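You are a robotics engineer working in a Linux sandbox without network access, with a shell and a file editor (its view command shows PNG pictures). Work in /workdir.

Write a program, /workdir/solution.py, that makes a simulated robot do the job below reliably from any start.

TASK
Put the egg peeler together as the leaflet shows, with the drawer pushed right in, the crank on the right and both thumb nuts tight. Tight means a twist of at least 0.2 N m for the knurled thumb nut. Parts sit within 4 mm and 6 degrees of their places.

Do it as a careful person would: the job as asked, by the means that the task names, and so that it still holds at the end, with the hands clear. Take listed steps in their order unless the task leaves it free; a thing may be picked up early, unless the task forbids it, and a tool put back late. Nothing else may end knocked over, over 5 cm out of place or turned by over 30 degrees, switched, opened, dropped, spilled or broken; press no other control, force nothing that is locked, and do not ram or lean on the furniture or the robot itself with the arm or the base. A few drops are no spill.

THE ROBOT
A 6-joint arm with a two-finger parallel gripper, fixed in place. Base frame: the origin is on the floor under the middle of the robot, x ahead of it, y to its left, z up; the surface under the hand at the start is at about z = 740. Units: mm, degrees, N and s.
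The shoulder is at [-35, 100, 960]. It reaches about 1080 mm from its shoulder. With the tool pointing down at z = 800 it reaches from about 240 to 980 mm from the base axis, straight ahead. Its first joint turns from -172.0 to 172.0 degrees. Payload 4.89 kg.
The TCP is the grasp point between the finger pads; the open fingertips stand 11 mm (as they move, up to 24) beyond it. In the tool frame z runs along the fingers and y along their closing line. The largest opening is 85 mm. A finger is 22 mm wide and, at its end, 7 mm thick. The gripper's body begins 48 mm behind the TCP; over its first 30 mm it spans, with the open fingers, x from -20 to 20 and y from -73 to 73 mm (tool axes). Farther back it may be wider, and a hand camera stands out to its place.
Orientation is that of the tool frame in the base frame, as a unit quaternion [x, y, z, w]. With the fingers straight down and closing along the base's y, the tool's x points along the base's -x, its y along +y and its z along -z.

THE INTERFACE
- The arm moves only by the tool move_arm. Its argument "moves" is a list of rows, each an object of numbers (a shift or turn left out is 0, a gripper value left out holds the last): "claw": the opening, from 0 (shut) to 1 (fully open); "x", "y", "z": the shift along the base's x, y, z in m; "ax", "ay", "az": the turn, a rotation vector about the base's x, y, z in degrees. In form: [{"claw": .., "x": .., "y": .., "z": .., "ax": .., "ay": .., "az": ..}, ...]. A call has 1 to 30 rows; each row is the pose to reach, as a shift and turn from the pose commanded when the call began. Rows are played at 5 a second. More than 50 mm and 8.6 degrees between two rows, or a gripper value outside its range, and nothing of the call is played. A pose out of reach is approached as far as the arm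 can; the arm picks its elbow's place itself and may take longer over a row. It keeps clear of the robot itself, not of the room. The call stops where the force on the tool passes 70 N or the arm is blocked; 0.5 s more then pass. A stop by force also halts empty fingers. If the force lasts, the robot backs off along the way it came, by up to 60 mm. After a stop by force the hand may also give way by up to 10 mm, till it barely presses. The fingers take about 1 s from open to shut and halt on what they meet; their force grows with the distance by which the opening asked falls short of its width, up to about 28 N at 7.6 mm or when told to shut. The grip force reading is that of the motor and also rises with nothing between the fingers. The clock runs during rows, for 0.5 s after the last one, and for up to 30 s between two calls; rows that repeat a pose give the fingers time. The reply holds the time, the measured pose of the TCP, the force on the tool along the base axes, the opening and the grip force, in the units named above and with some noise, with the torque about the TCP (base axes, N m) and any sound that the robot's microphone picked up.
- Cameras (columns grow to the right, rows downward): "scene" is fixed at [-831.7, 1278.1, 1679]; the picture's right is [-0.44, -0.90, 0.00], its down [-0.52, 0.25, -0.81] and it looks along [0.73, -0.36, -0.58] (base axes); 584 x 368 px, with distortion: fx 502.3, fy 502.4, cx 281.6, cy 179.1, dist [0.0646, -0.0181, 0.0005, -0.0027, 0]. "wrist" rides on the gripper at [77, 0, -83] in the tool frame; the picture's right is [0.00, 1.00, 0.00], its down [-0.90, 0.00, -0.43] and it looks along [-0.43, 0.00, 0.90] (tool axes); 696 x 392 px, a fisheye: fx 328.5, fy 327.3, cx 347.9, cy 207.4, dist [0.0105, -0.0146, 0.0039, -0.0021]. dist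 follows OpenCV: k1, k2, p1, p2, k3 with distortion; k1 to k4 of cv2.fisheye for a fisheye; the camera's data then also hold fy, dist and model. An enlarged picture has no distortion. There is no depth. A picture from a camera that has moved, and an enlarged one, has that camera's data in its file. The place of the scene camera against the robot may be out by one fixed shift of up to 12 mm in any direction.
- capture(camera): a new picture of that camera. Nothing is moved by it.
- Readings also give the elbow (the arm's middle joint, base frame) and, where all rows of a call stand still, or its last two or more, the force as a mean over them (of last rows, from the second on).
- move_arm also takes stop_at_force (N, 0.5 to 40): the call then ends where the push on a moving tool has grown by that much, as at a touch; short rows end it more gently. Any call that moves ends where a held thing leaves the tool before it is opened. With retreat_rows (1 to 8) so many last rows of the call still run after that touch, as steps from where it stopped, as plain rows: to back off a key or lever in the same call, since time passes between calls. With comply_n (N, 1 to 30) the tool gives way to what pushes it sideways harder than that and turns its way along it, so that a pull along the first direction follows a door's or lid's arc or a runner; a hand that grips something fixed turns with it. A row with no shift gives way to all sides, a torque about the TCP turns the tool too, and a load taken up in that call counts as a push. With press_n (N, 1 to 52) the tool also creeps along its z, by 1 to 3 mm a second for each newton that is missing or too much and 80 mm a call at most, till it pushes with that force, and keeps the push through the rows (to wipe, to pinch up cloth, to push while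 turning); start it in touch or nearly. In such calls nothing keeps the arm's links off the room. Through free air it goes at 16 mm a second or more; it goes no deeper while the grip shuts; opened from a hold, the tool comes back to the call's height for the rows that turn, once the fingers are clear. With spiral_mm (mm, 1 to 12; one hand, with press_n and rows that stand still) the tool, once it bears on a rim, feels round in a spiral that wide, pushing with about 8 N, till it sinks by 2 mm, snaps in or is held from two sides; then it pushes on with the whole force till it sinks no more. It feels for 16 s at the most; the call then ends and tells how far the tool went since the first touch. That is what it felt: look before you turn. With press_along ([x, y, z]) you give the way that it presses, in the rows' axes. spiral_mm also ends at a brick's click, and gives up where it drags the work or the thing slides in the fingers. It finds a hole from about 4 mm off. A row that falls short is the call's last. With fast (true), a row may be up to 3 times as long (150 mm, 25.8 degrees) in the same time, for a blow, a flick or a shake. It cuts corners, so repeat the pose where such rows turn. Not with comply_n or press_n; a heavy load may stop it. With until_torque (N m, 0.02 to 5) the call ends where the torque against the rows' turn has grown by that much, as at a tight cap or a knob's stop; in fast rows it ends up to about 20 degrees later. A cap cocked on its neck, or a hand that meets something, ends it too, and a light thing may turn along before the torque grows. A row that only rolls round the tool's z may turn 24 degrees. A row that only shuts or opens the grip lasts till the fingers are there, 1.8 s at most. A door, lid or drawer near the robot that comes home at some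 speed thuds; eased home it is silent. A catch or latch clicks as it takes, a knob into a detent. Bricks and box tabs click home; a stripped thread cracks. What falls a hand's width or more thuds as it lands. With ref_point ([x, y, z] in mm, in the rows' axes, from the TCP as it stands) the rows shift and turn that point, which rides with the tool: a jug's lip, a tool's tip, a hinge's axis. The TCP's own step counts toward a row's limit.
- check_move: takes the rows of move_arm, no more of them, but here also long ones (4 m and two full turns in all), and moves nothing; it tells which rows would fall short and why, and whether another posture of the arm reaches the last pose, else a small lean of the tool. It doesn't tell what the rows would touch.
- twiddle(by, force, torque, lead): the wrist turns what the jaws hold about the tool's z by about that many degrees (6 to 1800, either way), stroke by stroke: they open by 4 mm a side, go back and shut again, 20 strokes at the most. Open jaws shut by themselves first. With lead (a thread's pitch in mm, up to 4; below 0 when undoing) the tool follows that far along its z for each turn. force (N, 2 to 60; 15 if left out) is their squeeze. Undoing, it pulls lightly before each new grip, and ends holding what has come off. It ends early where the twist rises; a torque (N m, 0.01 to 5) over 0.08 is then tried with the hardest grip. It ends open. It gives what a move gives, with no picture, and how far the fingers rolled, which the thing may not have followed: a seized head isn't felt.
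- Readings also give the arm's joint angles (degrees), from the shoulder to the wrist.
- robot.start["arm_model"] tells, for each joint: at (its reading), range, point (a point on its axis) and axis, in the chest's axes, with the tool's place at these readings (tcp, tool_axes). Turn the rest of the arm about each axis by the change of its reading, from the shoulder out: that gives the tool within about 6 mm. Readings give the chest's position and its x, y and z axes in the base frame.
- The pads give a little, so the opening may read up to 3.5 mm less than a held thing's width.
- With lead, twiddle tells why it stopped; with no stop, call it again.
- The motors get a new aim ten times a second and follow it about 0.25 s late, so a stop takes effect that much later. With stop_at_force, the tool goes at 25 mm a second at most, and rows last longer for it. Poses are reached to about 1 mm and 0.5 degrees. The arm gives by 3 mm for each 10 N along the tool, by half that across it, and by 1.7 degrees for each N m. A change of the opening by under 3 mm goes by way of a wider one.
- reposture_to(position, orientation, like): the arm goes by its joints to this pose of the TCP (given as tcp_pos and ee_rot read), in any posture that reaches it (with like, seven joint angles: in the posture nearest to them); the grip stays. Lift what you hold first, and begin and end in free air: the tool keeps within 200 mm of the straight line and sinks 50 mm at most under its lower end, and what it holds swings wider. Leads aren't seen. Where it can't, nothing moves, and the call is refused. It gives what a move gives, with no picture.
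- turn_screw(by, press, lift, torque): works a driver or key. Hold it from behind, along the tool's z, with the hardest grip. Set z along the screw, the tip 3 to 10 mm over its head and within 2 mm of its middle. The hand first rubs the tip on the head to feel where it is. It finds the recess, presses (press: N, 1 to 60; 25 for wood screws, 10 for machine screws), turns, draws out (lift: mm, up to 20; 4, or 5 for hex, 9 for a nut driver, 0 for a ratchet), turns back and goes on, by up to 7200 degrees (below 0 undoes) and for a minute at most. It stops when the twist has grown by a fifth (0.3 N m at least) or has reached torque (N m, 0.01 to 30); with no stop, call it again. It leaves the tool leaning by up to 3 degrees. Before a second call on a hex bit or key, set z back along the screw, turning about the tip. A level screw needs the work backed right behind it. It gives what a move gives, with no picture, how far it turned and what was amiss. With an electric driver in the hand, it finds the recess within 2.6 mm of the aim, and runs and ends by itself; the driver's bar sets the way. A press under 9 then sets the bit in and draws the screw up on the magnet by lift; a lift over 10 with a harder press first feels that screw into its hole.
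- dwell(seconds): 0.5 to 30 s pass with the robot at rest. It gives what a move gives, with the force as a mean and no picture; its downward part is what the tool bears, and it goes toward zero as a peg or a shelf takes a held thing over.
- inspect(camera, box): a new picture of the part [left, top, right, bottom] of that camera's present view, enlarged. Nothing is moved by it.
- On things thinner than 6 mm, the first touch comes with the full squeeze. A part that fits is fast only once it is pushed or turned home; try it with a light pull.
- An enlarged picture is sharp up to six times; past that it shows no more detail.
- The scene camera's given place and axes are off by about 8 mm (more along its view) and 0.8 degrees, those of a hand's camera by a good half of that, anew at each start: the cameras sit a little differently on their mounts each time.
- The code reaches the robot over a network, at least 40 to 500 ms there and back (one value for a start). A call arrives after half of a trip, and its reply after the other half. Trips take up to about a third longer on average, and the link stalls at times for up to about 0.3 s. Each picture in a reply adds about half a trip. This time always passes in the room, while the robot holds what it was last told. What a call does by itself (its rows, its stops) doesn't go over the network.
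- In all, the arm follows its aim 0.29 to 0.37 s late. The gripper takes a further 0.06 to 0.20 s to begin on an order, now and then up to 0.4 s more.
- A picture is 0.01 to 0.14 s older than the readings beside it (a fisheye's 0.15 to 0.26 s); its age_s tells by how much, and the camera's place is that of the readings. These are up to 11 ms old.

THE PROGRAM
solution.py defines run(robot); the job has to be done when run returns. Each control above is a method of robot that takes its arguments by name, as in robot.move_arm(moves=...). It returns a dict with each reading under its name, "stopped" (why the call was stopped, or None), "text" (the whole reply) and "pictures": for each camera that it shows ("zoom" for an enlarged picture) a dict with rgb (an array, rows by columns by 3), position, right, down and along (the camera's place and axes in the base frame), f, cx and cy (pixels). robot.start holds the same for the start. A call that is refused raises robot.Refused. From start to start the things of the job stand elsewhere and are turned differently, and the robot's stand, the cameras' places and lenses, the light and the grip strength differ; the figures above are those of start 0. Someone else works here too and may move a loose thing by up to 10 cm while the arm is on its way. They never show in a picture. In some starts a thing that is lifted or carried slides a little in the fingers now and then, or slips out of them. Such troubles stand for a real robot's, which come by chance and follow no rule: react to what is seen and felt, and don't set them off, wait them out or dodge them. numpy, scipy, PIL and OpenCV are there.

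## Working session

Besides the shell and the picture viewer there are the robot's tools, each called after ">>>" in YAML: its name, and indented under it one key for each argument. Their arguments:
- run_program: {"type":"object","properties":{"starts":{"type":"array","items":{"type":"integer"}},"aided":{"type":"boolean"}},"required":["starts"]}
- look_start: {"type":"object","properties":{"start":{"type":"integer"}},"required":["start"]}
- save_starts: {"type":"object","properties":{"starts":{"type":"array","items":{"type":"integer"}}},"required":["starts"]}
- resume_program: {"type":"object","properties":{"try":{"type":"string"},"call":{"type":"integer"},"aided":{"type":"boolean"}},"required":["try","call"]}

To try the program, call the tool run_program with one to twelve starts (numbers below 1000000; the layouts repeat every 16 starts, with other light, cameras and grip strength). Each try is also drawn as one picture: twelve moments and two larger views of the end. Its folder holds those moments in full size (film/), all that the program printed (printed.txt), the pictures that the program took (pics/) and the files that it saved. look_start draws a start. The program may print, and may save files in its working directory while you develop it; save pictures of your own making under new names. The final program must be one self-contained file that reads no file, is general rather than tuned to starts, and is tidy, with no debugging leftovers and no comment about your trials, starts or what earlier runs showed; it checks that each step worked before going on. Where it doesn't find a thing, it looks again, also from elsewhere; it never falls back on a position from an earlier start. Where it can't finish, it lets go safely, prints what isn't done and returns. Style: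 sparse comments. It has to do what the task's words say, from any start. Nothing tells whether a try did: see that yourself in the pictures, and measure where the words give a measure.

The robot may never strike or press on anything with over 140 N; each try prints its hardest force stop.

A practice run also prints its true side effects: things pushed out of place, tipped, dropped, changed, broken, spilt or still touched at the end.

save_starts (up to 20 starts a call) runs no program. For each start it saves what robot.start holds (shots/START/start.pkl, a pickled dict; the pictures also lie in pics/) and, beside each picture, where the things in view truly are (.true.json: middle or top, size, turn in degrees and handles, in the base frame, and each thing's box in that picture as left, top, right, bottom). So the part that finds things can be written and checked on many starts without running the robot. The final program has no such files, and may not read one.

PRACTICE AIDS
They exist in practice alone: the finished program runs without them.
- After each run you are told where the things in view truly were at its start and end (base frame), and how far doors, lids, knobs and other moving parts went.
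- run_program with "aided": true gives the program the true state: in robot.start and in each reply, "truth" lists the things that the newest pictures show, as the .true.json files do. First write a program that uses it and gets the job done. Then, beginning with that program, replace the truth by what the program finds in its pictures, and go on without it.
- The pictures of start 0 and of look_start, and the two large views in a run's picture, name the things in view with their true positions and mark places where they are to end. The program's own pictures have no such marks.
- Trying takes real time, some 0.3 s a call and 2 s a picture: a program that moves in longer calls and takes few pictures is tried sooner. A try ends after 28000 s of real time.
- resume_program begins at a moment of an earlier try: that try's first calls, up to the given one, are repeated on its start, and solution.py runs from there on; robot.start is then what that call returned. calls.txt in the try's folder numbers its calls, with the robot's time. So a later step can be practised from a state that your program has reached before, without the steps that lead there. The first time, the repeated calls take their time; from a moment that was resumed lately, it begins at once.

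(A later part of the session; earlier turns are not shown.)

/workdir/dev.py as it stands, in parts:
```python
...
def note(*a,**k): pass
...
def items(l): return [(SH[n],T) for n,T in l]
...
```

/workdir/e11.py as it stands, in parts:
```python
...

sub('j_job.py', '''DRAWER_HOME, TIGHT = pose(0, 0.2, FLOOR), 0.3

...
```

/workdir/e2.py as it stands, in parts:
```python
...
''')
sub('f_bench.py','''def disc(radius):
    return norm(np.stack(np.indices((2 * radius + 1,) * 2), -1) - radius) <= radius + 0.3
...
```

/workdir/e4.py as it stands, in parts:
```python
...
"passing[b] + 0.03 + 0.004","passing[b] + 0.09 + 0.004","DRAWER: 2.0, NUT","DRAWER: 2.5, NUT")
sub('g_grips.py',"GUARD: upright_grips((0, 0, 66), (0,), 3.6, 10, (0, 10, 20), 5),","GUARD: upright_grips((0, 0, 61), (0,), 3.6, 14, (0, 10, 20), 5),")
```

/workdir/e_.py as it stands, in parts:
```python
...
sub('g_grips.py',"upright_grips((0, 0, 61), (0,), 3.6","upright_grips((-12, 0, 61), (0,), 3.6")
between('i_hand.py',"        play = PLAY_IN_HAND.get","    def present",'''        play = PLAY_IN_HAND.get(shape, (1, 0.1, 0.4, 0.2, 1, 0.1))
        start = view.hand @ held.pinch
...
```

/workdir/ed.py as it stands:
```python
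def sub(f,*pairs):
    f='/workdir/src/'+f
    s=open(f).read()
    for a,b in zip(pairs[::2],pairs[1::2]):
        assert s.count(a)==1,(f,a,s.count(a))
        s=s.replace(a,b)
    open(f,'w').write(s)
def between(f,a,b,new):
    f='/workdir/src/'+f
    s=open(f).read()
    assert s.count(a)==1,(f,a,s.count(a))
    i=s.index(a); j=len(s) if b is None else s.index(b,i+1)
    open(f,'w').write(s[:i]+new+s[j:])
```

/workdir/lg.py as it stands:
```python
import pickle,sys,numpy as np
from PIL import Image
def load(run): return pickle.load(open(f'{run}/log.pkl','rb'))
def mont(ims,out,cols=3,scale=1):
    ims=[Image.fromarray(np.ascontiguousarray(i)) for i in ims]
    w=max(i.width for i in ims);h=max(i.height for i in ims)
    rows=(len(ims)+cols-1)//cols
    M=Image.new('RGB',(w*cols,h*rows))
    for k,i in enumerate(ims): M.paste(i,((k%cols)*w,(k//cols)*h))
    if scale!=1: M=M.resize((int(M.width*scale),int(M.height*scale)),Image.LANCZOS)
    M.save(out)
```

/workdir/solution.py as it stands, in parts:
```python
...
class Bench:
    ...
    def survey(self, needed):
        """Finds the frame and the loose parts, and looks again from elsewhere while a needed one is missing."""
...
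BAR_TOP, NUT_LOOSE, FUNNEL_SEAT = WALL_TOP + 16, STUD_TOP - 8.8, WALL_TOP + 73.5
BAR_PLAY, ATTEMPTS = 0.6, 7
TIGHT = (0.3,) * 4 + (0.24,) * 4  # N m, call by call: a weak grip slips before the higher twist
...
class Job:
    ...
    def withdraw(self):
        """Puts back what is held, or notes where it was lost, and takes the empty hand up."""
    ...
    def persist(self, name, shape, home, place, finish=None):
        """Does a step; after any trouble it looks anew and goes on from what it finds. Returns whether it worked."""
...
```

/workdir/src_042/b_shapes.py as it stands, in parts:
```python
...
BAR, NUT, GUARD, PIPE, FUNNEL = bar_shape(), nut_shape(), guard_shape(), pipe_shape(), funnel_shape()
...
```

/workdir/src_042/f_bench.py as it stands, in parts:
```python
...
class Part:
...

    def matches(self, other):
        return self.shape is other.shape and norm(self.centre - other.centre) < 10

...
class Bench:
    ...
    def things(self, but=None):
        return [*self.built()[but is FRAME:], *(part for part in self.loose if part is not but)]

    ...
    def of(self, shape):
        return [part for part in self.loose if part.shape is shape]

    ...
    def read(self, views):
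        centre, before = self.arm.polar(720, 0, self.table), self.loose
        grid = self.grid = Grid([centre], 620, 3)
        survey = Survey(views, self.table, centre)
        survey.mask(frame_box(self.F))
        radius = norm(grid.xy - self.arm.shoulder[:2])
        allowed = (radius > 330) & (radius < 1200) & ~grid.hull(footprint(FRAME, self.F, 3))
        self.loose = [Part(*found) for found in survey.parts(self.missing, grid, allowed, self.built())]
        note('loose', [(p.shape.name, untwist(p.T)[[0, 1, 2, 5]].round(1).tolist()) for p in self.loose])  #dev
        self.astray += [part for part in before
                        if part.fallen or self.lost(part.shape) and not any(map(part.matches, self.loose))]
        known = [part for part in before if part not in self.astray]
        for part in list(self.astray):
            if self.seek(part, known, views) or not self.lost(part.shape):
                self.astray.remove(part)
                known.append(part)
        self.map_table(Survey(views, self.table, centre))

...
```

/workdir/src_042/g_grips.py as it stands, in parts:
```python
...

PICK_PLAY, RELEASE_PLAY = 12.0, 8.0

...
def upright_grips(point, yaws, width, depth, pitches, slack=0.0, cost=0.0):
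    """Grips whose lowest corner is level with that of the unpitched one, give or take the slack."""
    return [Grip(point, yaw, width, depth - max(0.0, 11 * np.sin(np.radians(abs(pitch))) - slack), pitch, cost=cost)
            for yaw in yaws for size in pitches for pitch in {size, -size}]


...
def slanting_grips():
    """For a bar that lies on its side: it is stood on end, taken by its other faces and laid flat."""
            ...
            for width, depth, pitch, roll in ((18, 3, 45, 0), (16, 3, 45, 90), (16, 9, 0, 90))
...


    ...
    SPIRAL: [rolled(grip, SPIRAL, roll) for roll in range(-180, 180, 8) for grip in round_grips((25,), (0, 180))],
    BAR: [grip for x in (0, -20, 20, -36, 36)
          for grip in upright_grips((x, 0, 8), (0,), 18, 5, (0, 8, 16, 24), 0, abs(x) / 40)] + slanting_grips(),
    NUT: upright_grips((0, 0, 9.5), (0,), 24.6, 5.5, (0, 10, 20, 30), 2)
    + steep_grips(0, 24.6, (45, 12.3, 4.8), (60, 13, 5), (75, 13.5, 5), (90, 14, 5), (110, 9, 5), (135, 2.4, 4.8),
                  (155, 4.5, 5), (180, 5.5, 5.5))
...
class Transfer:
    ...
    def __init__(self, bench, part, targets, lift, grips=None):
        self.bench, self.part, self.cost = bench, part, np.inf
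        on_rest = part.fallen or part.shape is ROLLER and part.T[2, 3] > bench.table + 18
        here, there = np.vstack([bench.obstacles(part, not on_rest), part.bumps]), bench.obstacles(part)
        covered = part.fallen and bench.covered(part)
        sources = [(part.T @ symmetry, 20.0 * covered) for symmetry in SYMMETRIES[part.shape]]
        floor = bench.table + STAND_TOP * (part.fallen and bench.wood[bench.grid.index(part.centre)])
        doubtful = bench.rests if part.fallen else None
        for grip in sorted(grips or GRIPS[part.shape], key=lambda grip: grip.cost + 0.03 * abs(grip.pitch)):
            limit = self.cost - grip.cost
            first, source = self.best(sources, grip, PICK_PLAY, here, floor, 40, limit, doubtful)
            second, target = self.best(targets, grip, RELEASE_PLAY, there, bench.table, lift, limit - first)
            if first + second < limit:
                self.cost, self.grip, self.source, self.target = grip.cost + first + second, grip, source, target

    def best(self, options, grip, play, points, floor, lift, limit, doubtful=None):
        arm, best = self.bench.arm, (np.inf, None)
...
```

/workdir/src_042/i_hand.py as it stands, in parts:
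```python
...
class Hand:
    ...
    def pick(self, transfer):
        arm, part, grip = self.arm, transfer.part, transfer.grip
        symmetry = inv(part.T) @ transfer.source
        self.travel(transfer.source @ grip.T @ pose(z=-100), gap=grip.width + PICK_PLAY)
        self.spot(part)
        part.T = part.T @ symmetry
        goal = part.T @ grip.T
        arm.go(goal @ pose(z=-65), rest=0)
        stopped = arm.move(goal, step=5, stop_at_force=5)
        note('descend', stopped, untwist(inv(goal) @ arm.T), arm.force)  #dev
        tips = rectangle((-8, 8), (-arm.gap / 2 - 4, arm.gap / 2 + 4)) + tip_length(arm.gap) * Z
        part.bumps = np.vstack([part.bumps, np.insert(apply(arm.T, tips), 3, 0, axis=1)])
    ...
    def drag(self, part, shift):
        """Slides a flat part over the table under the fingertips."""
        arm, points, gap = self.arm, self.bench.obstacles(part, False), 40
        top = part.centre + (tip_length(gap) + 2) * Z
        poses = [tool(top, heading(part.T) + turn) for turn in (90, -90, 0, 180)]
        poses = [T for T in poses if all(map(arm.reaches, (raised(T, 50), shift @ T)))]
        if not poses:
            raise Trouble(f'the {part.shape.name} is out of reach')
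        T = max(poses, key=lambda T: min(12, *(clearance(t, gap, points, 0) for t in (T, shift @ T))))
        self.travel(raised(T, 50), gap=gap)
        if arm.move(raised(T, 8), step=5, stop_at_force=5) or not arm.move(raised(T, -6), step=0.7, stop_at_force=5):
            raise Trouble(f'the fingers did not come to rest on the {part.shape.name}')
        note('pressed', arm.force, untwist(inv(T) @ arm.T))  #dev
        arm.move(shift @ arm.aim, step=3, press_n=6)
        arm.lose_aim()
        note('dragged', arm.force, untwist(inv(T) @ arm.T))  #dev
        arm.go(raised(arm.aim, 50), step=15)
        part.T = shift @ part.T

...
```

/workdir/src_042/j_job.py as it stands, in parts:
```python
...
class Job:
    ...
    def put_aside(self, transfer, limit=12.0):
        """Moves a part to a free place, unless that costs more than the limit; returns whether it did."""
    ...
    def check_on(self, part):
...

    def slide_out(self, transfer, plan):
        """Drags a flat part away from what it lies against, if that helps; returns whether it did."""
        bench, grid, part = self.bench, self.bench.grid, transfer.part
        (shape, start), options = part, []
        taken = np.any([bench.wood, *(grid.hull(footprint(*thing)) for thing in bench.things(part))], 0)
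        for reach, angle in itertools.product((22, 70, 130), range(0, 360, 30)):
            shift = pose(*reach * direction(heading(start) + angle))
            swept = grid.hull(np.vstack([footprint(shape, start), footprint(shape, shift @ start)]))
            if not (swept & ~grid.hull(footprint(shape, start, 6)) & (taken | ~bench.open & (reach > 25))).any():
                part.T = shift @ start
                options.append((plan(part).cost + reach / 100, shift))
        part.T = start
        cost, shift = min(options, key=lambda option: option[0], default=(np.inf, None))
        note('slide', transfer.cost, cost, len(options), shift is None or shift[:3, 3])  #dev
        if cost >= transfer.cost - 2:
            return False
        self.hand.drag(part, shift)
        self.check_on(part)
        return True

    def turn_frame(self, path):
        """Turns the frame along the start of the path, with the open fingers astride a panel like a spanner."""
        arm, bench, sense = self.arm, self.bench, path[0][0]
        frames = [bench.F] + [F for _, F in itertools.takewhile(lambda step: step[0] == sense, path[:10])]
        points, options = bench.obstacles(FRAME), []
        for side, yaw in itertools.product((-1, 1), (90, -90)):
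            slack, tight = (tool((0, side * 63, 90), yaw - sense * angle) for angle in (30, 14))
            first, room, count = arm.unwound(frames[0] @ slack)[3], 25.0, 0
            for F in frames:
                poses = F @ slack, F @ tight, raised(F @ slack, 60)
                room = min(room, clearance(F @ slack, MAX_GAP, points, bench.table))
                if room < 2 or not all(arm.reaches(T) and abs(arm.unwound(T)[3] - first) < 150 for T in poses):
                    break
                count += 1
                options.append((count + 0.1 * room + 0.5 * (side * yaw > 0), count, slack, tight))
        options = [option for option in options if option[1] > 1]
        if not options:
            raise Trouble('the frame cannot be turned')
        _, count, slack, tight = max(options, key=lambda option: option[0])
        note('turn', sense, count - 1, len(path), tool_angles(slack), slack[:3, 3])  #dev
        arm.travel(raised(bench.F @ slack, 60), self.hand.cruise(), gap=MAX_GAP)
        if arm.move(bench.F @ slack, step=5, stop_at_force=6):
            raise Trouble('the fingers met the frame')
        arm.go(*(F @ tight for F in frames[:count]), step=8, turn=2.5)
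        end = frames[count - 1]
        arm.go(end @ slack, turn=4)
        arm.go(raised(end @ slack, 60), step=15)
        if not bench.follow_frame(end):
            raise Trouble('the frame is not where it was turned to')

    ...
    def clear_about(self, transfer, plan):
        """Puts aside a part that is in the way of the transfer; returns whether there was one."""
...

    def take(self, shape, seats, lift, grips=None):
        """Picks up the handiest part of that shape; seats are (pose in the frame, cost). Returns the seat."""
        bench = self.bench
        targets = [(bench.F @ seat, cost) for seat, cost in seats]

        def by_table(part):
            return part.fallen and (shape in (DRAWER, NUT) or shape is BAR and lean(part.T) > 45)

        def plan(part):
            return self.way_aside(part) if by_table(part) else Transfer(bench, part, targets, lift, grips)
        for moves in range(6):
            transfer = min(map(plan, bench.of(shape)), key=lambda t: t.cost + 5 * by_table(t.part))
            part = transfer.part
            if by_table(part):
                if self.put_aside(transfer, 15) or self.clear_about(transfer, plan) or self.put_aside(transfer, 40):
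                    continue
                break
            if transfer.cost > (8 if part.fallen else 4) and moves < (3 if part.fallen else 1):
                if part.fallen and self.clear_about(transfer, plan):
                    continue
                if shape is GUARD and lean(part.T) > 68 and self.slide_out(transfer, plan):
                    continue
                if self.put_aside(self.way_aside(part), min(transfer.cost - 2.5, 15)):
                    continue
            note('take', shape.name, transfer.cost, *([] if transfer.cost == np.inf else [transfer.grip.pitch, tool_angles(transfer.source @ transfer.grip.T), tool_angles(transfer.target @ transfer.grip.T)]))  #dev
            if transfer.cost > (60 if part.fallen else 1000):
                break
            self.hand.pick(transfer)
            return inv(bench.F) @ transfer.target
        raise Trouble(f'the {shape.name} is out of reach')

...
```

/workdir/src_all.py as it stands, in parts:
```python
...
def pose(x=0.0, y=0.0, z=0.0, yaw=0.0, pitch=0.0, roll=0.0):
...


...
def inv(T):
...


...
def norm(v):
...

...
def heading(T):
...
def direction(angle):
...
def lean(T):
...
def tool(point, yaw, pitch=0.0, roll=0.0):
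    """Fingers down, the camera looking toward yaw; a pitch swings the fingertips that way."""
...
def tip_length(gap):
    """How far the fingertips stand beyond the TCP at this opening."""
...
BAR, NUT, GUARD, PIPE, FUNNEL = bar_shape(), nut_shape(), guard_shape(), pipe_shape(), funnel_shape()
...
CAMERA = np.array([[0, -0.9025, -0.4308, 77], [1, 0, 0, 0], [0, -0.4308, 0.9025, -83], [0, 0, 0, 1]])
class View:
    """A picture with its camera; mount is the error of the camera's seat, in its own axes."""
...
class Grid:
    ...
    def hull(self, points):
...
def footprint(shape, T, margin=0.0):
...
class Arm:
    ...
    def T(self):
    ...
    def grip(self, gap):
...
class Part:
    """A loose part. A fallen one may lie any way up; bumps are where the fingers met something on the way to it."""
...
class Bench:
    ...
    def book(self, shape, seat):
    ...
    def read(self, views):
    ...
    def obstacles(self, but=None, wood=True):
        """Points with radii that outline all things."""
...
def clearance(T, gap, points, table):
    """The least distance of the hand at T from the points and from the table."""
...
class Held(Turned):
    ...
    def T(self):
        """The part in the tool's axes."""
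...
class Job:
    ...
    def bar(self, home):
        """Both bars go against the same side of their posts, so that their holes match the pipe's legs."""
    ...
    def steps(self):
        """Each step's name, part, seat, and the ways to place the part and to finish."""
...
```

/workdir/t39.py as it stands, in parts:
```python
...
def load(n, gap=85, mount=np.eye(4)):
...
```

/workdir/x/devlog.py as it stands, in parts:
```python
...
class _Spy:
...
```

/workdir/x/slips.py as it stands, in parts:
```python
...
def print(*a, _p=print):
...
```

View /workdir/v/a.png

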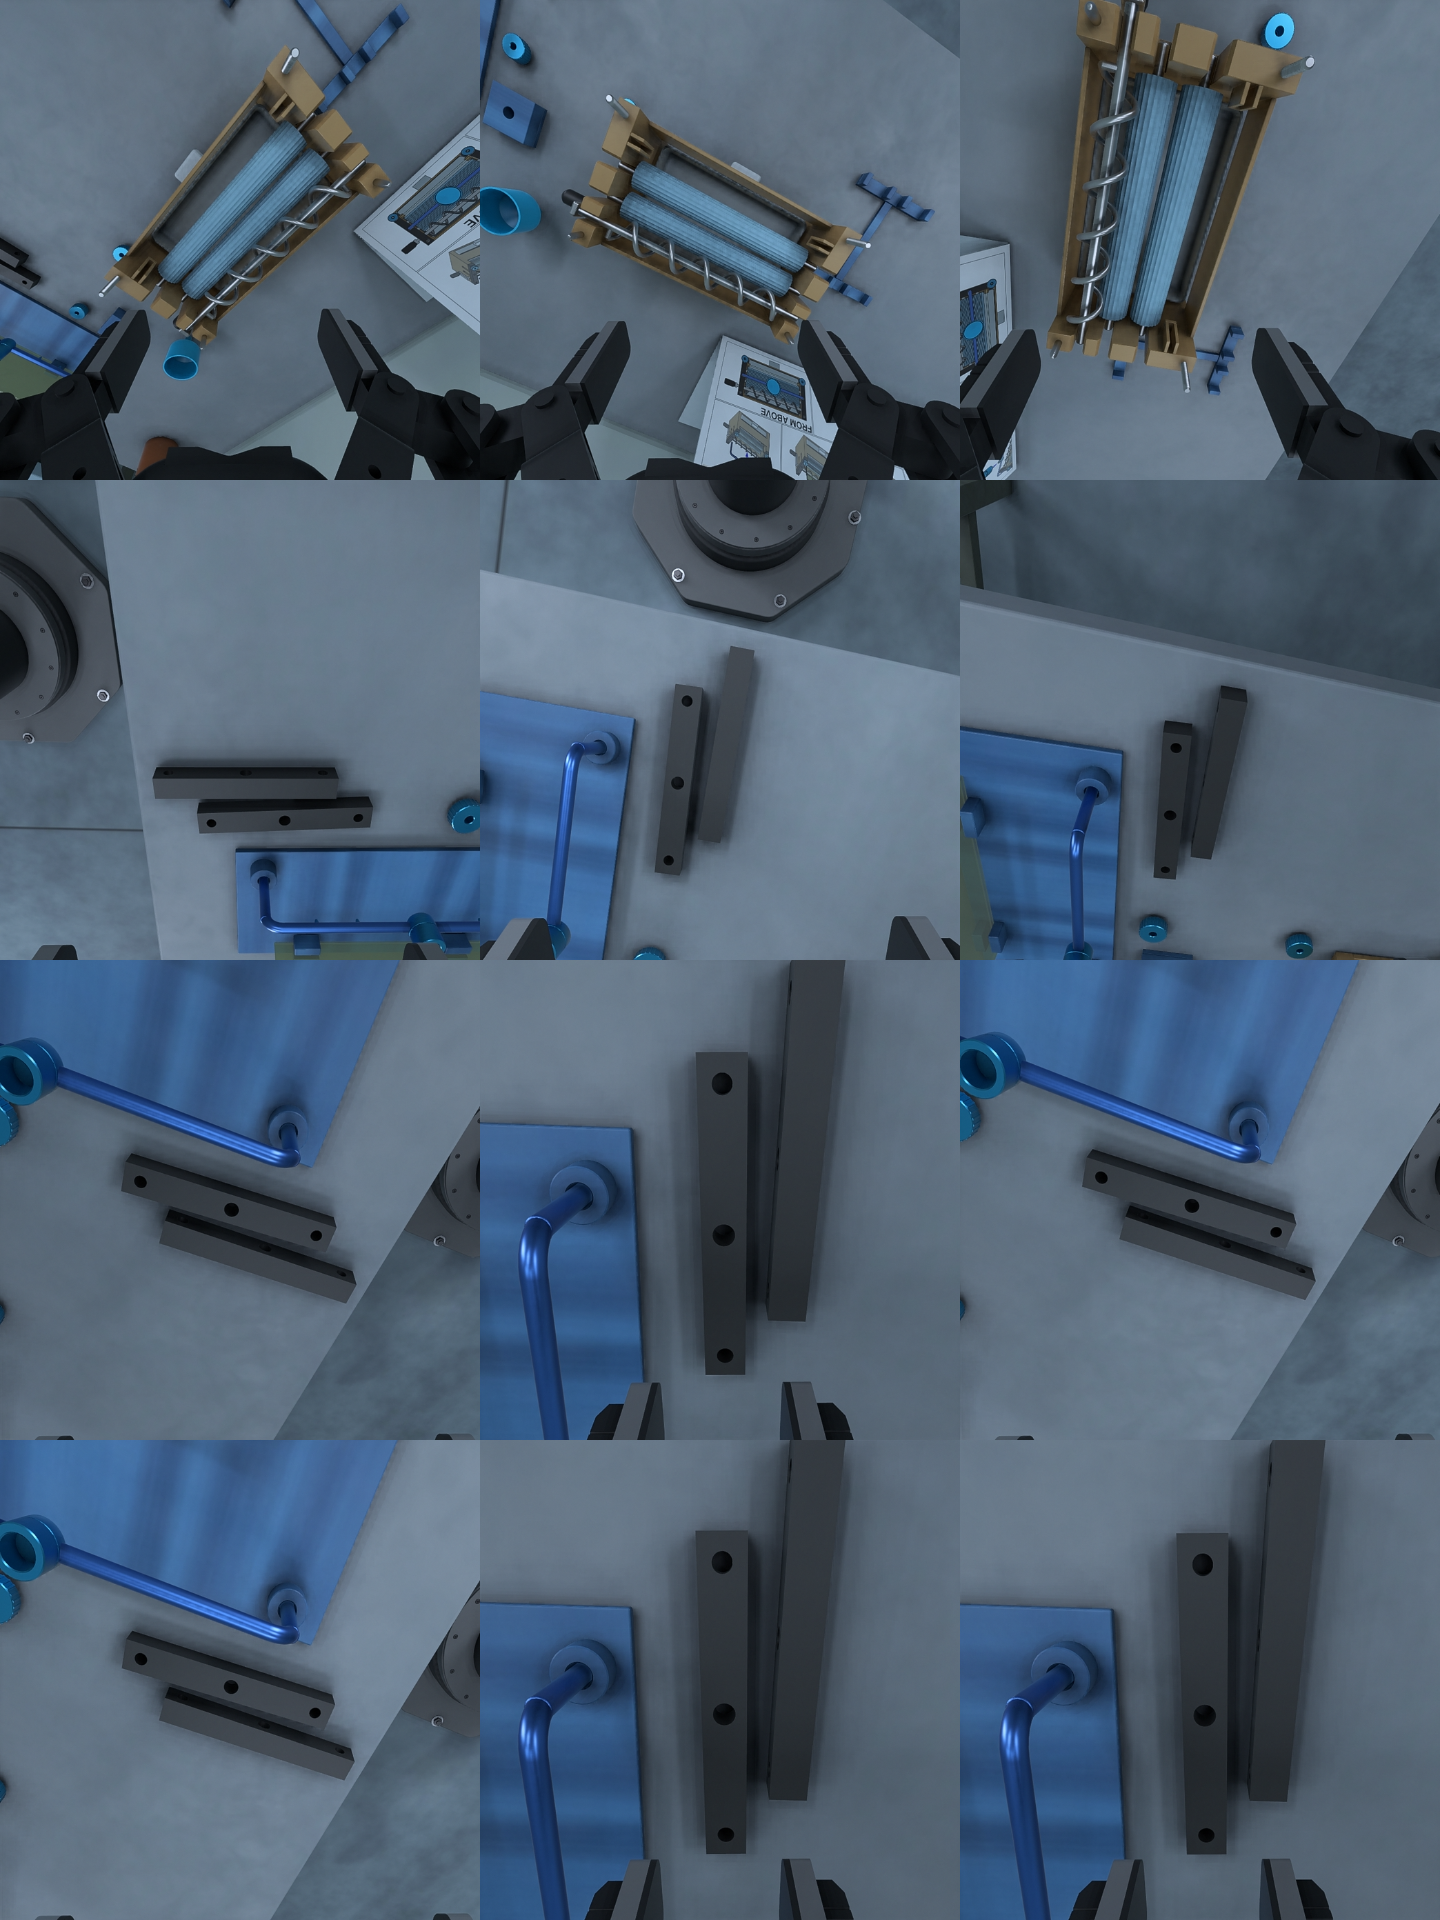

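```bash
cd /workdir && cat x/devlog.py dev.py; cat src/e_arm.py
```

```text
# ---- development log
import pickle, time, traceback
np.set_printoptions(precision=2, suppress=True, linewidth=200)
_log, _state = [], dict(calls=0, t=0, truth={})
_file = open('log.txt', 'w')


def _fmt(a):
    if isinstance(a, Fit):
        return f'<{a.support:.2f} n{a.count}>'
    if isinstance(a, float):
        return f'{a:.2f}'
    return str(a).replace('\n', ' | ')


def note(*a, view=None, draw=(), others=()):
    tag = ''
    if view is not None:
        k = len(_log)
        tag = f' #{k}'
        def plain(items):
            return [(s.part.shape.name, T @ s.local) if isinstance(s, Held) else (s.name, T) for s, T in items]
        _log.append(dict(name=a[0], jpg=cv2.imencode('.jpg', view.rgb, [1, 96])[1], draw=plain(draw), others=plain(others),
                         view={n: v for n, v in vars(view).items() if n not in ('rgb', 'tones')}, truth=dict(_state['truth'])))
    _file.write(f"{_state['calls']:4d} {_state['t']:6.1f} " + ' '.join(map(_fmt, a)) + tag + '\n')
    _file.flush()


class _Spy:
    def __init__(s, robot):
        s.robot, s.Refused, s.start = robot, robot.Refused, robot.start

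    def __getattr__(s, n):
        def f(**k):
            r = getattr(s.robot, n)(**k)
            _state['calls'] += 1
            _state['t'] = r.get('t', _state['t'])
            if 'truth' in r and n in ('capture', 'inspect'):
                _state['truth'] = {(t['name'], i): t for i, t in enumerate(r['truth'])}
            for key in r:
                if 'sound' in key or 'heard' in key:
                    note('SOUND', r[key])
            if r.get('stopped') and 'as much as was asked' not in r['stopped']:
                note('STOPPED', r['stopped'])
            return r
        return f


_run = run


def run(robot):
    try:
        _run(_Spy(robot))
    except Exception:
        note('CRASH', traceback.format_exc())
        print(traceback.format_exc()[-300:])
    pickle.dump(_log, open('log.pkl', 'wb'))
import glob,pickle,sys,json,time
src=''.join(open(f).read() for f in sorted(glob.glob('/workdir/src/[a-z]_*.py')))
exec(compile(src,'/workdir/src_all.py','exec'),globals())
open('/workdir/src_all.py','w').write(src)
from lg import load,mont
def xview(l,mount=np.eye(4)):
    r=l[2]; H=np.eye(4); H[:3,:3]=Rotation.from_quat(r['ee_rot']).as_matrix(); H[:3,3]=r['tcp_pos']
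    return View(l[1],H[:3,3],r["finger_gap"],mount)
def draw(view,items,others=(),scale=1,im=None):
    im=cv2.resize(view.rgb,None,fx=scale,fy=scale,interpolation=cv2.INTER_CUBIC) if im is None else im
    for shape,T in items:
        p=Probes(shape,T,view,2,others)
        if not p.count: continue
        off,good=p.offsets(np.maximum(.4*p.scale,.7))
        for uv,o,g,s in zip(p.uv,off,good,p.scale):
            c=(0,255,0) if g>.4 and abs(o)<max(.6*s,1) else (255,0,0)
            cv2.circle(im,tuple(int(round(x*16)) for x in (uv+.5)*scale-.5),16,c,-1,cv2.LINE_AA,4)
    return im
np.set_printoptions(precision=2,suppress=True,linewidth=170)
def note(*a,**k): pass
SH={s.name:s for s in (FRAME,*KINDS)}
def lview(e):
    v=View.__new__(View); v.__dict__.update(e['view']); v.rgb=cv2.imdecode(e['jpg'],1); v.tones=np.log(cv2.GaussianBlur(v.rgb.astype(np.float32),(0,0),0.9)+25); return v
def items(l): return [(SH[n],T) for n,T in l]
def show(run,ks,out='v/a.png',cols=3,scale=1,marks=True):
    L=load(glob.glob('runs/'+run)[-1])
    mont([draw(lview(L[k]),items(L[k]['draw']) if marks else [],items(L[k]['others'])) for k in ks],out,cols,scale)
KEY={'shell drawer':'drawer','rubber roller':'rubber roller','feed spiral':'spiral','bearing bar':'bar','thumb nut':'nut','splash guard':'guard','spray pipe':'pipe','water funnel':'water funnel','frame':'frame'}
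def truth_of(e,i=0):
    n,T=e['draw'][i]
    c=[t for t in e['truth'].values() if KEY[n] in t['name']]
    return min(c,key=lambda t:norm(t['centre']-T[:3,3])) if c else None
MID={'shell drawer':(0,-11,17),'rubber roller':(0,0,0),'feed spiral':(25,-19.5,0),'bearing bar':(0,0,8),'thumb nut':(0,0,7.5),'splash guard':(0,0,37.5),'spray pipe':(0,0,44.5),'water funnel':(0,0,33),'frame':(0,0,77.5)}

# ---------------------------------------------------------------- the arm

TABLE, MAX_GAP, SWING_RADIUS, WRIST_RADIUS, STEEP = 740.0, 85.0, 740.0, 43.0, 33.0


class Arm:
    """Moves the tool along straight paths, and takes the hand camera's pictures."""

    def __init__(self, robot):
        self.robot, self.reading = robot, robot.start
        self.aim, self.landings = self.T, np.full(2, 4)
        self.mount = np.eye(4)
        self.lens = View(robot.start['pictures']['wrist'])
        model = robot.start['arm_model']
        points, axis = np.array(model['point']), np.array(model['axis'][1])
        flat = points - np.outer(points @ axis, axis)
        self.shoulder = points[0] + robot.start['chest position']
        self.span = norm(flat[3] - flat[1]) + norm(flat[4] - flat[3])
        self.offset, self.wrist = (points[6] - points[0]) @ axis, norm(flat[6] - flat[4] - (flat[6] - flat[4])[2] * Z)
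        self.length = (points[4] - model['tcp']) @ -np.array(model['tool_axes'][2])
        scene = View(robot.start['pictures']['scene'])
        self.middle = self.outward(scene.on_level(scene.centre, TABLE))

    @property
    def T(self):
        T = pose(*self.reading['tcp_pos'])
        T[:3, :3] = Rotation.from_quat(self.reading['ee_rot']).as_matrix()
        return T

    @property
    def gap(self):
        return self.reading['finger_gap']

    @property
    def force(self):
        return np.array(self.reading.get('mean force', self.reading['ft_force']))

    @property
    def torque(self):
        return np.array(self.reading['ft_torque'])

    @property
    def relaxed(self):
        return norm(self.force) < 5 and norm(self.torque) < 0.4

    def links(self, T):
        """The wrist's centre at T, the first joint's angle, and the directions of the wrist's two links."""
        centre = T[:3, 3] - self.length * T[:3, 2]
        w = centre - self.shoulder
        first = bearing(w) - np.degrees(np.arcsin(min(1.0, self.offset / norm(w[:2]))))
        side = direction(first + 90)
        return centre, first, side, unit(np.cross(side, T[:3, 2]))

    def posture(self, T):
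        """The first and last joint's angles at T, and the reach that is left."""
        centre, first, side, link = self.links(T)
        last = np.degrees(np.arctan2(np.cross(link, T[:3, 0]) @ T[:3, 2], link @ T[:3, 0]))
        return first, last, self.span - norm(centre - self.shoulder + self.wrist * link - self.offset * side)

    def wrist_balls(self, T):
        """The centres of balls that enclose the wrist and the end of the forearm."""
        centre, _, side, link = self.links(T)
        bend = centre + (self.wrist + 10) * link
        end = centre + self.wrist * link - (self.offset + 15) * side
        forearm = end + 150 * unit(self.shoulder + 500 * Z - end)
        corners = [centre + 100 * T[:3, 2], centre - 20 * T[:3, 2], bend, end, forearm]
        return np.linspace(corners[:-1], corners[1:], 5).reshape(-1, 3)

    def reaches(self, T, spare=6.0, turn=170.0):
        (centre, _, side, _), (_, last, left) = self.links(T), self.posture(T)
        steady = abs(side @ T[:3, 2]) < 0.87 and T[2, 2] < 0.05 and abs(T[2, 0]) < 0.985
        near = min(norm(point[:2] - self.shoulder[:2]) for point in (centre, T[:3, 3]))
        return steady and left > spare and abs(last) < turn and near > 260

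    def outward(self, point):
        return bearing(point[:2] - self.shoulder[:2])

    def polar(self, radius, angle, z):
        """A point about the base; angle 0 is toward the table's middle."""
        return self.shoulder * [1, 1, 0] + radius * direction(self.middle + angle) + z * Z

    def within_reach(self, T):
        """T drawn toward the base as far as it takes."""
        T = T.copy()
        while self.posture(T)[2] < 8 and norm(T[:2, 3] - self.shoulder[:2]) > 300:
            T[:3, 3] -= 5 * direction(self.outward(T[:3, 3]))
        return T

    def unwound(self, T):
        first, last, _ = self.posture(T)
        angles = tool_angles(T)
        angles[0] = first - last + wrap(angles[0] - first + last)
        return np.r_[T[:3, 3], angles]

    def call(self, name, **arguments):
        try:
            self.reading = getattr(self.robot, name)(**arguments)
        except self.robot.Refused as error:
            raise Trouble(f'{name} was refused: {error}')
        return self.reading

    def lose_aim(self):
        self.aim, self.landings = self.T, np.ones(2, int)

    def play(self, poses, gap=None, **options):
        """One call; returns why it stopped, or None."""
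        rows = []
        for T in poses:
            turn = Rotation.from_matrix(T[:3, :3] @ self.aim[:3, :3].T).as_rotvec(degrees=True)
            values = map(float, [*(T[:3, 3] - self.aim[:3, 3]) / 1000, *turn])
            rows.append(dict(zip(('x', 'y', 'z', 'ax', 'ay', 'az'), values)))
            if gap is not None:
                rows[-1]['claw'] = float(np.clip(gap / MAX_GAP, 0, 1))
        start = self.aim
        stopped = self.call('move_arm', moves=rows, **options)['stopped']
        self.aim = poses[-1].copy()
        touch = re.search(r"row (\d+).*on the row's line", stopped or '')
        if touch:
            path = [start, *poses[:int(touch[1])]]
            ways = [(path[-1] - T)[:3, 3] for T in path[::-1]]
            self.aim, way = path[-1].copy(), unit(next((way for way in ways if norm(way) > 0.01), Z))
            self.aim[:3, 3] += way * ((self.T - self.aim)[:3, 3] @ way)
        elif stopped:
            self.lose_aim()
            if 'left the tool' in stopped:
                raise Trouble('it slipped out of the fingers')
        miss = untwist(inv(self.aim) @ self.T).reshape(2, 3)
        if (norm(miss) > [6.5, 2]).any() and (stopped or self.relaxed):
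            self.lose_aim()
        elif not stopped and self.relaxed:
            # The motors land about their aim, so the mean landing tells where that aim is.
            moved = np.max([norm(untwist(inv(start) @ T).reshape(2, 3)) for T in poses], 0) > [10, 3]
            self.landings = np.minimum(self.landings + moved, 10)
            self.aim = self.aim @ twist((miss * (moved / self.landings)[:, None]).ravel())
        return stopped

    def move(self, *targets, gap=None, step=45.0, turn=8.0, rest=1, free=False, **options):
        """Straight through the targets. Only in free air may the wrist take the long way round."""
        poses, a = [], self.unwound(self.aim)
        for target in targets:
            b = self.unwound(target)
            if not free and (abs(b[3] - a[3]) > 180 or self.posture(target)[2] < 0):
                raise Trouble('a pose is out of reach')
            n = int(max(1, np.ceil(norm(b[:3] - a[:3]) / step), np.ceil(np.abs(b[3:] - a[3:]).sum() / turn)))
            poses += [tool(v[:3], *v[3:]) for v in np.linspace(a, b, n + 1)[1:]]
            a = b
        poses += poses[-1:] * rest
        while poses:
            turned = [norm(untwist(inv(self.aim) @ T)[3:]) for T in poses[:30]]
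            n = next((i for i, angle in enumerate(turned) if angle > 165), len(turned))
            stopped = self.play(poses[:n], gap, **options)
            if stopped:
                return stopped
            poses = poses[n:]
        return None

    def go(self, *targets, **options):
        stopped = self.move(*targets, **options)
        if stopped:
            raise Trouble(f'the arm was stopped: {stopped}')

    def grip(self, gap):
        self.play([self.aim] * 3, gap)
        return self.gap

    def drawn_in(self, T):
        """T drawn toward the table's middle, where the wrist has room to turn."""
        T, middle = T.copy(), self.polar(SWING_RADIUS - 90, 0, T[2, 3])
        while norm(T[:2, 3] - self.shoulder[:2]) > SWING_RADIUS:
            T[:3, 3] += 5 * unit(middle - T[:3, 3])
        return self.within_reach(T)

    def travel(self, target, height, **options):
        """Up to the height, across, and down to the target; wide turns are made nearer to the base."""
        def column(T):
            rise = max(0.0, height - T[2, 3])
            top = self.within_reach(raised(T, rise))
            while rise > 0 and self.posture(raised(T, rise))[2] < 8:
                rise -= 5
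            swing = self.drawn_in(upright(top) if lean(T) > STEEP else top)
            return [raised(T, max(rise, 0)), top, swing if wide else top]
        change = self.unwound(target) - self.unwound(self.aim)
        wide = abs(change[3]) > 25 or norm(change[:2]) > 200 or norm(change[4:]) > 50
        way = [self.aim, *column(self.aim), *column(target)[::-1], target]
        self.go(*[b for a, b in zip(way, way[1:]) if np.abs(a - b).max() > 1e-3] or [target], free=True, **options)

    def square_up(self, T, tolerance):
        """Swings the wrist to and fro until it lands on T's heading."""
        self.go(T)
        for attempt in range(10):
            if abs(untwist(self.T @ inv(T))[5]) < tolerance:
                break
            self.go(tool(T[:3, 3], *tool_angles(T) + (3.5 + 0.3 * attempt) * (-1) ** attempt * X), T)

    def look(self, points=None, whole=False):
        """The whole picture, or enlarged: the part of it that holds the points, or its whole middle."""
        if points is None and not whole:
            picture = self.robot.capture(camera='wrist')['pictures']['wrist']
        else:
            self.lens.T = self.T @ CAMERA @ self.mount
            size = np.array(self.lens.rgb.shape[1::-1])
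            uv = np.array([(0, 0), size]) if whole else self.lens.project(points)
            low, high = (uv.min(0) - 12).clip([120, 0], size - [180, 60]), (uv.max(0) + 12).clip(60, size - [120, 0])
            box = [int(v) for v in (*low, *np.maximum(high, low + 60))]
            picture = self.robot.inspect(camera='wrist', box=box)['pictures']['zoom']
        return View(picture, self.T[:3, 3], self.gap, self.mount)

    def viewpoint(self, target, distance, yaw, pitch, floor):
        """A pose above the floor level from which the camera sees the target, leaning outward if reach asks for it."""
        axis = np.cross(direction(self.outward(target)), Z)
        for extra, angle in itertools.product(range(0, 400, 20), range(0, 50, 5)):
            T = twist(np.r_[0, 0, 0, axis * angle]) @ tool((0, 0, 0), yaw, pitch)
            T[:3, 3] = target - apply(T @ CAMERA, (distance + extra) * np.array([0, -0.17, 0.98]))
            if self.reaches(T) and T[2, 3] >= floor:
                return T
        return None
```

```bash
cd /workdir && cat > t156b.py <<'E'
import dev, pickle, glob, json, time
from dev import *
d='runs/042_start156/pics/'
F, M = pickle.load(open('c156.pkl','rb'))
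def ld(n, gap=85):
    f = glob.glob(d+f'{n:03d}_[wz]*.json')[0]
    p = json.load(open(f)); p['rgb'] = cv2.imread(f[:-4]+'png')[..., ::-1].copy()
    v = View(p)
    return View(p, (v.given @ inv(CAMERA))[:3,3], gap, M)
class R: start = pickle.load(open('shots/156/start.pkl','rb')); Refused=Exception
def nt(*a, **k): print(*[f'<{x.support:.2f} n{x.count}>' if isinstance(x, Fit) else x for x in a])
dev.note = nt
job = Job(R); b = job.bench; job.arm.mount = M; b.F, b.calibrated = F, True
for s in job.steps()[:4]: b.book(s[1], s[2])
if __name__ == '__main__':
    w = [ld(n, 6) for n in (206,208,210,212,215,217,219,221,223,225)]
    b.views = lambda *a, **k: [ld(n) for n in (236,238,240,242)]
    b.loose = [Part(BAR, pose(349,388,F[2,3],49))]
    b.astray = [Part(BAR, pose(300,420,800,49), True)]
    b.read(w)
    for p in b.loose: print(p.shape.name, p.centre, heading(p.T), p.T[:3,2], p.fallen)
    del b.views
    pickle.dump({k: v for k, v in vars(b).items() if k not in ('arm','loose','fitted','missing','astray')} | {'L': [(p.shape.name, p.T, p.fallen) for p in b.loose]}, open('b156.pkl','wb'))
    def pick(t):
        print('PICK', t.part.centre, t.cost, t.grip.pinch[:3,3], t.grip.pitch, clearance(t.source@t.grip.T, t.grip.width+12, b.obstacles(t.part), 0)); raise SystemExit
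    job.hand.pick = pick
    job.bar(job.steps()[4][2])
E
python t156b.py
```

```text
loose [('water funnel', [515.3, 661.3, 738.8, -0.0]), ('spray pipe', [455.1, 423.0, 744.8, 46.7]), ('splash guard', [521.7, 359.9, 744.8, 46.5]), ('bearing bar', [348.6, 389.2, 738.8, 48.9]), ('bearing bar', [308.3, 387.2, 738.8, 46.3]), ('thumb nut', [345.2, 587.4, 738.8, -0.0]), ('thumb nut', [445.2, 490.5, 738.8, -0.0])]
seek wide bearing bar <0.60 n670> 0.11008190406381693 [308.68 387.29 748.38] 0.8456909185599061
seek wide bearing bar <0.60 n670> 0.11001121158251712 [308.68 387.29 748.38] 0.8425513777412301
seek wide bearing bar <0.51 n639> 0.07157557746462637 [768.76 212.15 788.91] 54.569602450886805
seek wide bearing bar <0.50 n568> 0.04328333291872773 [329.68 774.53 821.63] 54.86867113212692
seek wide bearing bar <0.52 n588> 0.03243152378410847 [278.02 801.49 849.1 ] 28.79026362710802
seek wide bearing bar <0.44 n648> 0.03439877944039009 [262.37 674.51 752.57] 65.25632562213697
seek wide bearing bar <0.68 n668> 0.13936544526698932 [308.61 387.31 747.09] 88.68485012705366
seek close bearing bar <0.85 n905> 0.34457043338879145 [308.71 387.65 748.81] [ 0.73 -0.69  0.02]
  also
  also
  also
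water funnel [515.23 661.31 772.03] -0.00026420345485061916 [-0.  0.  1.] False
spray pipe [455.1  423.01 789.92] 46.739183813823054 [0. 0. 1.] False
splash guard [521.7  359.94 782.28] 46.5358901528911 [-0.  0.  1.] False
bearing bar [348.64 389.24 746.78] 48.88462381817941 [-0. -0.  1.] False
thumb nut [345.23 587.39 746.13] -0.00012332780240985601 [-0. -0.  1.] False
thumb nut [445.19 490.54 746.13] -6.250086181287444e-05 [-0.  0.  1.] False
bearing bar [308.71 387.65 748.81] 46.55454891552544 [ 0.73 -0.69  0.02] True
aside bearing bar 23.038392362086988
take bearing bar 22.613420837456136 -8 [48.88 -7.99 -0.  ] [-134.21   -7.98   -0.01]
PICK [348.64 389.24 746.78] 22.613420837456136 [20.  0.  8.] -8 -4.34492301940918
```

```bash
cd /workdir && grep -h " take " runs/03[57]*/log.txt | awk '{for(i=4;i<=NF;i++) if ($i ~ /^[0-9.]+$|^inf/) {if ($i+0>3 || $i=="inf") print; break}}' | cut -c1-120; grep -n "^BAR" -A4 src/b_shapes.py; grep -n "POST_Y" src/b_shapes.py | head -2; cat ed.py; cat > e1.py <<'E'
from ed import *
sub('g_grips.py', "PICK_PLAY, RELEASE_PLAY = 12.0, 8.0", "PICK_PLAY, NARROW_PLAY, RELEASE_PLAY = 12.0, 6.0, 8.0",
"""            first, source = self.best(sources, grip, PICK_PLAY, here, floor, 40, limit, doubtful)
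""", """            first, source, play = *self.best(sources, grip, PICK_PLAY, here, floor, 40, limit, doubtful), PICK_PLAY
            if 3 < first < np.inf:
                cost, narrow = self.best(sources, grip, NARROW_PLAY, here, floor, 40, limit - 3, doubtful)
                if cost + 3 < first:
                    first, source, play = cost + 3, narrow, NARROW_PLAY
""",
"""                self.cost, self.grip, self.source, self.target = grip.cost + first + second, grip, source, target
""", """                self.cost, self.grip, self.source, self.target = grip.cost + first + second, grip, source, target
                self.gap = grip.width + play
""",
"""    BAR: [grip for x in (0, -20, 20, -36, 36)
          for grip in upright_grips((x, 0, 8), (0,), 18, 5, (0, 8, 16, 24), 0, abs(x) / 40)] + slanting_grips(),
""", """    BAR: [grip for x in (0, -20, 20, -36, 36)
          for grip in upright_grips((x, 0, 8), (0,), 18, 5, (0, 8, 16, 24), 0, abs(x) / 40)
          + upright_grips((x, 0, 12.5), (0,), 18, 3.5, (0, 8), 0, 3 + abs(x) / 40)] + slanting_grips(),
""")
sub('i_hand.py', "gap=grip.width + PICK_PLAY)", "gap=transfer.gap)",
"""        top = part.centre + (tip_length(gap) + 2) * Z
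        poses = [tool(top, heading(part.T) + turn) for turn in (90, -90, 0, 180)]
""", """        half, turns = (9, (90, -90)) if part.shape is BAR else (2, (90, -90, 0, 180))
        poses = [tool(part.centre + (tip_length(gap) + half) * Z, heading(part.T) + turn) for turn in turns]
""")
sub('f_bench.py', """    def matches(self, other):""", """    @property
    def flat(self):
        return self.shape is GUARD and lean(self.T) > 68 or self.shape is BAR and abs(self.T[2, 0]) < 0.06

    def matches(self, other):""",
"""        known = [part for part in before if part not in self.astray]
""", """        known = [part for part in before if part not in self.astray]
        for part, old in itertools.product(self.loose, known):
            if part.matches(old):
                part.bumps = old.bumps
""")
between('j_job.py', "    def slide_out(", "    def turn_frame(", '''    def slide_out(self, transfer, plan, shape):
        """Drags a flat part of that shape to make way for the transfer, if that helps; returns whether it did."""
        bench, grid, options = self.bench, self.bench.grid, []
        for part in [p for p in bench.of(shape) if p.flat and norm(p.centre - transfer.part.centre) < 150]:
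            taken = np.any([bench.wood, *(grid.hull(footprint(*thing)) for thing in bench.things(part))], 0)
            start, own = part.T, grid.hull(footprint(*part, 6))
            for reach, angle in itertools.product((22, 70, 130), range(0, 360, 30)):
                shift = pose(*reach * direction(heading(start) + angle))
                part.T = shift @ start
                swept = grid.hull(np.vstack([footprint(shape, start), footprint(*part)]))
                if not (swept & ~own & (taken | ~bench.open & (reach > 25))).any():
                    options.append((plan(transfer.part).cost + reach / 100, part, shift))
            part.T = start
        cost, part, shift = min(options, key=lambda option: option[0], default=(np.inf, None, None))
        note('slide', transfer.cost, cost, len(options), shift is None or (part.centre, shift[:3, 3]))  #dev
        if cost >= transfer.cost - 2:
            return False
        self.hand.drag(part, shift)
        self.check_on(part)
        return True

''')
sub('j_job.py', """            if by_table(part):
                if self.put_aside(transfer, 15) or self.clear_about(transfer, plan) or self.put_aside(transfer, 40):
                    continue
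                break
            if transfer.cost > (8 if part.fallen else 4) and moves < (3 if part.fallen else 1):
                if part.fallen and self.clear_about(transfer, plan):
                    continue
                if shape is GUARD and lean(part.T) > 68 and self.slide_out(transfer, plan):
                    continue
""", """            if by_table(part):
                if self.put_aside(transfer, 15) or self.make_way(transfer, plan) or self.put_aside(transfer, 40):
                    continue
                break
            if transfer.cost > 8 and (part.fallen or transfer.cost < np.inf) and moves < 3:
                if self.make_way(transfer, plan):
                    continue
            if transfer.cost > (8 if part.fallen else 4) and moves < (3 if part.fallen else 1):
""", """    def take(self, shape""", """    def make_way(self, *task):
        return self.slide_out(*task, BAR) or self.clear_about(*task) or self.slide_out(*task, GUARD)

    def take(self, shape""")
E
python e1.py; grep -n "PICK_PLAY" src/*.py | cut -c1-160; grep -n "def slide_out" -B3 -A26 src/j_job.py | tail -12; time python t156b.py | tail -4
```

```text
 123  274.2 take feed spiral 3.98 16 [-5.34 15.04 20.75] [-49.95  15.99   2.08]
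242:BAR, NUT, GUARD, PIPE, FUNNEL = bar_shape(), nut_shape(), guard_shape(), pipe_shape(), funnel_shape()
243-
244-
245-
246-def middle(shape):
92:POST_X, POST_Y, STUD_TOP, PIN_TOP = 112.0, 55.0, 155.0, 145.0
119:        s.rod((x, -POST_Y, WALL_TOP), (x, -POST_Y, STUD_TOP - 1), 2.9, 2)
def sub(f,*pairs):
    f='/workdir/src/'+f
    s=open(f).read()
    for a,b in zip(pairs[::2],pairs[1::2]):
        assert s.count(a)==1,(f,a,s.count(a))
        s=s.replace(a,b)
    open(f,'w').write(s)
def between(f,a,b,new):
    f='/workdir/src/'+f
    s=open(f).read()
    assert s.count(a)==1,(f,a,s.count(a))
    i=s.index(a); j=len(s) if b is None else s.index(b,i+1)
    open(f,'w').write(s[:i]+new+s[j:])
src/g_grips.py:5:PICK_PLAY, NARROW_PLAY, RELEASE_PLAY = 12.0, 6.0, 8.0
src/g_grips.py:129:            first, source, play = *self.best(sources, grip, PICK_PLAY, here, floor, 40, limit, doubtful), PICK_PLAY
61-        if cost >= transfer.cost - 2:
62-            return False
63-        self.hand.drag(part, shift)
64-        self.check_on(part)
65-        return True
66-
67-    def turn_frame(self, path):
68-        """Turns the frame along the start of the path, with the open fingers astride a panel like a spanner."""
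69-        arm, bench, sense = self.arm, self.bench, path[0][0]
70-        frames = [bench.F] + [F for _, F in itertools.takewhile(lambda step: step[0] == sense, path[:10])]
71-        points, options = bench.obstacles(FRAME), []
72-        for side, yaw in itertools.product((-1, 1), (90, -90)):
thumb nut [345.23 587.39 746.13] -0.00012332780240985601 [-0. -0.  1.] False
thumb nut [445.19 490.54 746.13] -6.250086181287444e-05 [-0.  0.  1.] False
bearing bar [308.71 387.65 748.81] 46.55454891552544 [ 0.73 -0.69  0.02] True
slide 12.149471353806774 1.6847555885103314 16 (array([348.64, 389.24, 746.78]), array([ -4.24, -21.59,   0.  ]))Traceback (most recent call last):
  File "/workdir/src_all.py", line 1046, in call
    self.reading = getattr(self.robot, name)(**arguments)
                   ~~~~~~~^^^^^^^^^^^^^^^^^^
AttributeError: type object 'R' has no attribute 'move_arm'

During handling of the above exception, another exception occurred:

Traceback (most recent call last):
  File "/workdir/t156b.py", line 27, in <module>
    job.bar(job.steps()[4][2])
    ~~~~~~~^^^^^^^^^^^^^^^^^^^
  File "/workdir/src_all.py", line 2240, in bar
    seat = self.take(BAR, [(pose(-BAR_PLAY) @ home @ flip, 0) for flip in FLIPS], 50)
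  File "/workdir/src_all.py", line 2158, in take
    if self.make_way(transfer, plan):
       ~~~~~~~~~~~~~^^^^^^^^^^^^^^^^
  File "/workdir/src_all.py", line 2138, in make_way
    return self.slide_out(*task, BAR) or self.clear_about(*task) or self.slide_out(*task, GUARD)
           ~~~~~~~~~~~~~~^^^^^^^^^^^^
  File "/workdir/src_all.py", line 2078, in slide_out
    self.hand.drag(part, shift)
    ~~~~~~~~~~~~~~^^^^^^^^^^^^^
  File "/workdir/src_all.py", line 1866, in drag
    self.travel(raised(T, 50), gap=gap)
    ~~~~~~~~~~~^^^^^^^^^^^^^^^^^^^^^^^^
  File "/workdir/src_all.py", line 1788, in travel
    self.arm.travel(self.arm.within_reach(target), self.cruise(target), rest=2, **options)
    ~~~~~~~~~~~~~~~^^^^^^^^^^^^^^^^^^^^^^^^^^^^^^^^^^^^^^^^^^^^^^^^^^^^^^^^^^^^^^^^^^^^^^^
  File "/workdir/src_all.py", line 1134, in travel
    self.go(*[b for a, b in zip(way, way[1:]) if np.abs(a - b).max() > 1e-3] or [target], free=True, **options)
    ~~~~~~~^^^^^^^^^^^^^^^^^^^^^^^^^^^^^^^^^^^^^^^^^^^^^^^^^^^^^^^^^^^^^^^^^^^^^^^^^^^^^^^^^^^^^^^^^^^^^^^^^^^^
  File "/workdir/src_all.py", line 1107, in go
    stopped = self.move(*targets, **options)
  File "/workdir/src_all.py", line 1100, in move
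    stopped = self.play(poses[:n], gap, **options)
  File "/workdir/src_all.py", line 1064, in play
    stopped = self.call('move_arm', moves=rows, **options)['stopped']
              ~~~~~~~~~^^^^^^^^^^^^^^^^^^^^^^^^^^^^^^^^^^^
  File "/workdir/src_all.py", line 1048, in call
    raise Trouble(f'{name} was refused: {error}')
dev.Trouble: move_arm was refused: type object 'R' has no attribute 'move_arm'

real	2m44.732s
user	3m31.325s
sys	0m5.069s
```

```bash
cd /workdir && cat > x/res156.py <<'E'


def run(robot):
    spy = _Spy(robot)
    try:
        st = pickle.load(open('/workdir/shots/156/start.pkl', 'rb'))
        spy.start = dict(robot.start); spy.start['pictures'] = st['pictures']; spy.start['arm_model'] = st['arm_model']
        job = Job(spy); b = job.bench
        b.F, job.arm.mount = pickle.load(open('/workdir/c156.pkl', 'rb'))
        b.calibrated = True
        for s in job.steps()[:4]: b.book(s[1], s[2])
        b.loose = [Part(BAR, pose(349,388,b.F[2,3],49))]
        b.astray = [Part(BAR, pose(300,400,800,49), True)]
        b.survey({BAR})
        print(job.persist(*job.steps()[4]))
        print(job.persist(*job.steps()[5]))
        job.withdraw()
    except Exception:
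        note('CRASH', traceback.format_exc())
        print(traceback.format_exc()[-300:])
    pickle.dump(_log, open('log.pkl', 'wb'))
E
cat src/[a-z]_*.py x/devlog.py x/res156.py | sed 's/ATTEMPTS = 0.6, 7/ATTEMPTS = 0.6, 3/' > solution.py
```

```text
(no output)
```

>>> resume_program:
  try: "042_start156"
  call: 171

```text
start 156: the program ran to its end; ended at 813 s after 146 calls; force stops 0; side effects: none; picture: runs/044_start156/film.png
truly, at the start (base frame, mm): egg peeler frame middle [281.0, 754.0, 817.0], turned -44.0 degrees; shell drawer middle [227.0, 522.0, 757.0], turned -51.0 degrees; rubber roller middle [61.0, 860.0, 761.0], turned 46.0 degrees; rubber roller middle [107.0, 815.0, 761.0], turned 46.0 degrees; feed spiral with crank middle [-17.0, 965.0, 752.0], turned 69.0 degrees; bearing bar middle [297.0, 399.0, 748.0], turned 134.0 degrees; bearing bar middle [348.0, 389.0, 748.0], turned 140.0 degrees; copper spray pipe middle [455.0, 422.0, 790.0], turned 47.0 degrees; water funnel middle [516.0, 660.0, 773.0], turned 160.0 degrees; splash guard middle [523.0, 359.0, 783.0], turned 47.0 degrees; knurled thumb nut middle [346.0, 587.0, 747.0], turned -96.0 degrees; knurled thumb nut middle [446.0, 490.0, 747.0], turned 108.0 degrees; drying stand middle [488.0, 391.0, 752.0], turned -43.0 degrees
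truly, at the end (base frame, mm): egg peeler frame middle [281.0, 754.0, 817.0], turned -44.0 degrees; shell drawer middle [273.0, 747.0, 765.0], turned -44.0 degrees; rubber roller middle [270.0, 743.0, 825.0], turned 136.0 degrees; rubber roller middle [293.0, 767.0, 825.0], turned 136.0 degrees; feed spiral with crank middle [327.0, 766.0, 833.0], turned -44.0 degrees; bearing bar middle [362.0, 676.0, 873.0], turned -44.0 degrees; bearing bar middle [201.0, 832.0, 873.0], turned 136.0 degrees; copper spray pipe middle [455.0, 422.0, 790.0], turned 47.0 degrees; water funnel middle [516.0, 660.0, 773.0], turned 160.0 degrees; splash guard middle [523.0, 359.0, 783.0], turned 47.0 degrees; knurled thumb nut middle [346.0, 587.0, 747.0], turned -96.0 degrees; knurled thumb nut middle [446.0, 490.0, 747.0], turned 108.0 degrees; funnel block middle [481.0, 551.0, 750.0], turned -45.0 degrees; drying stand middle [488.0, 391.0, 752.0], turned -43.0 degrees
True
True
```

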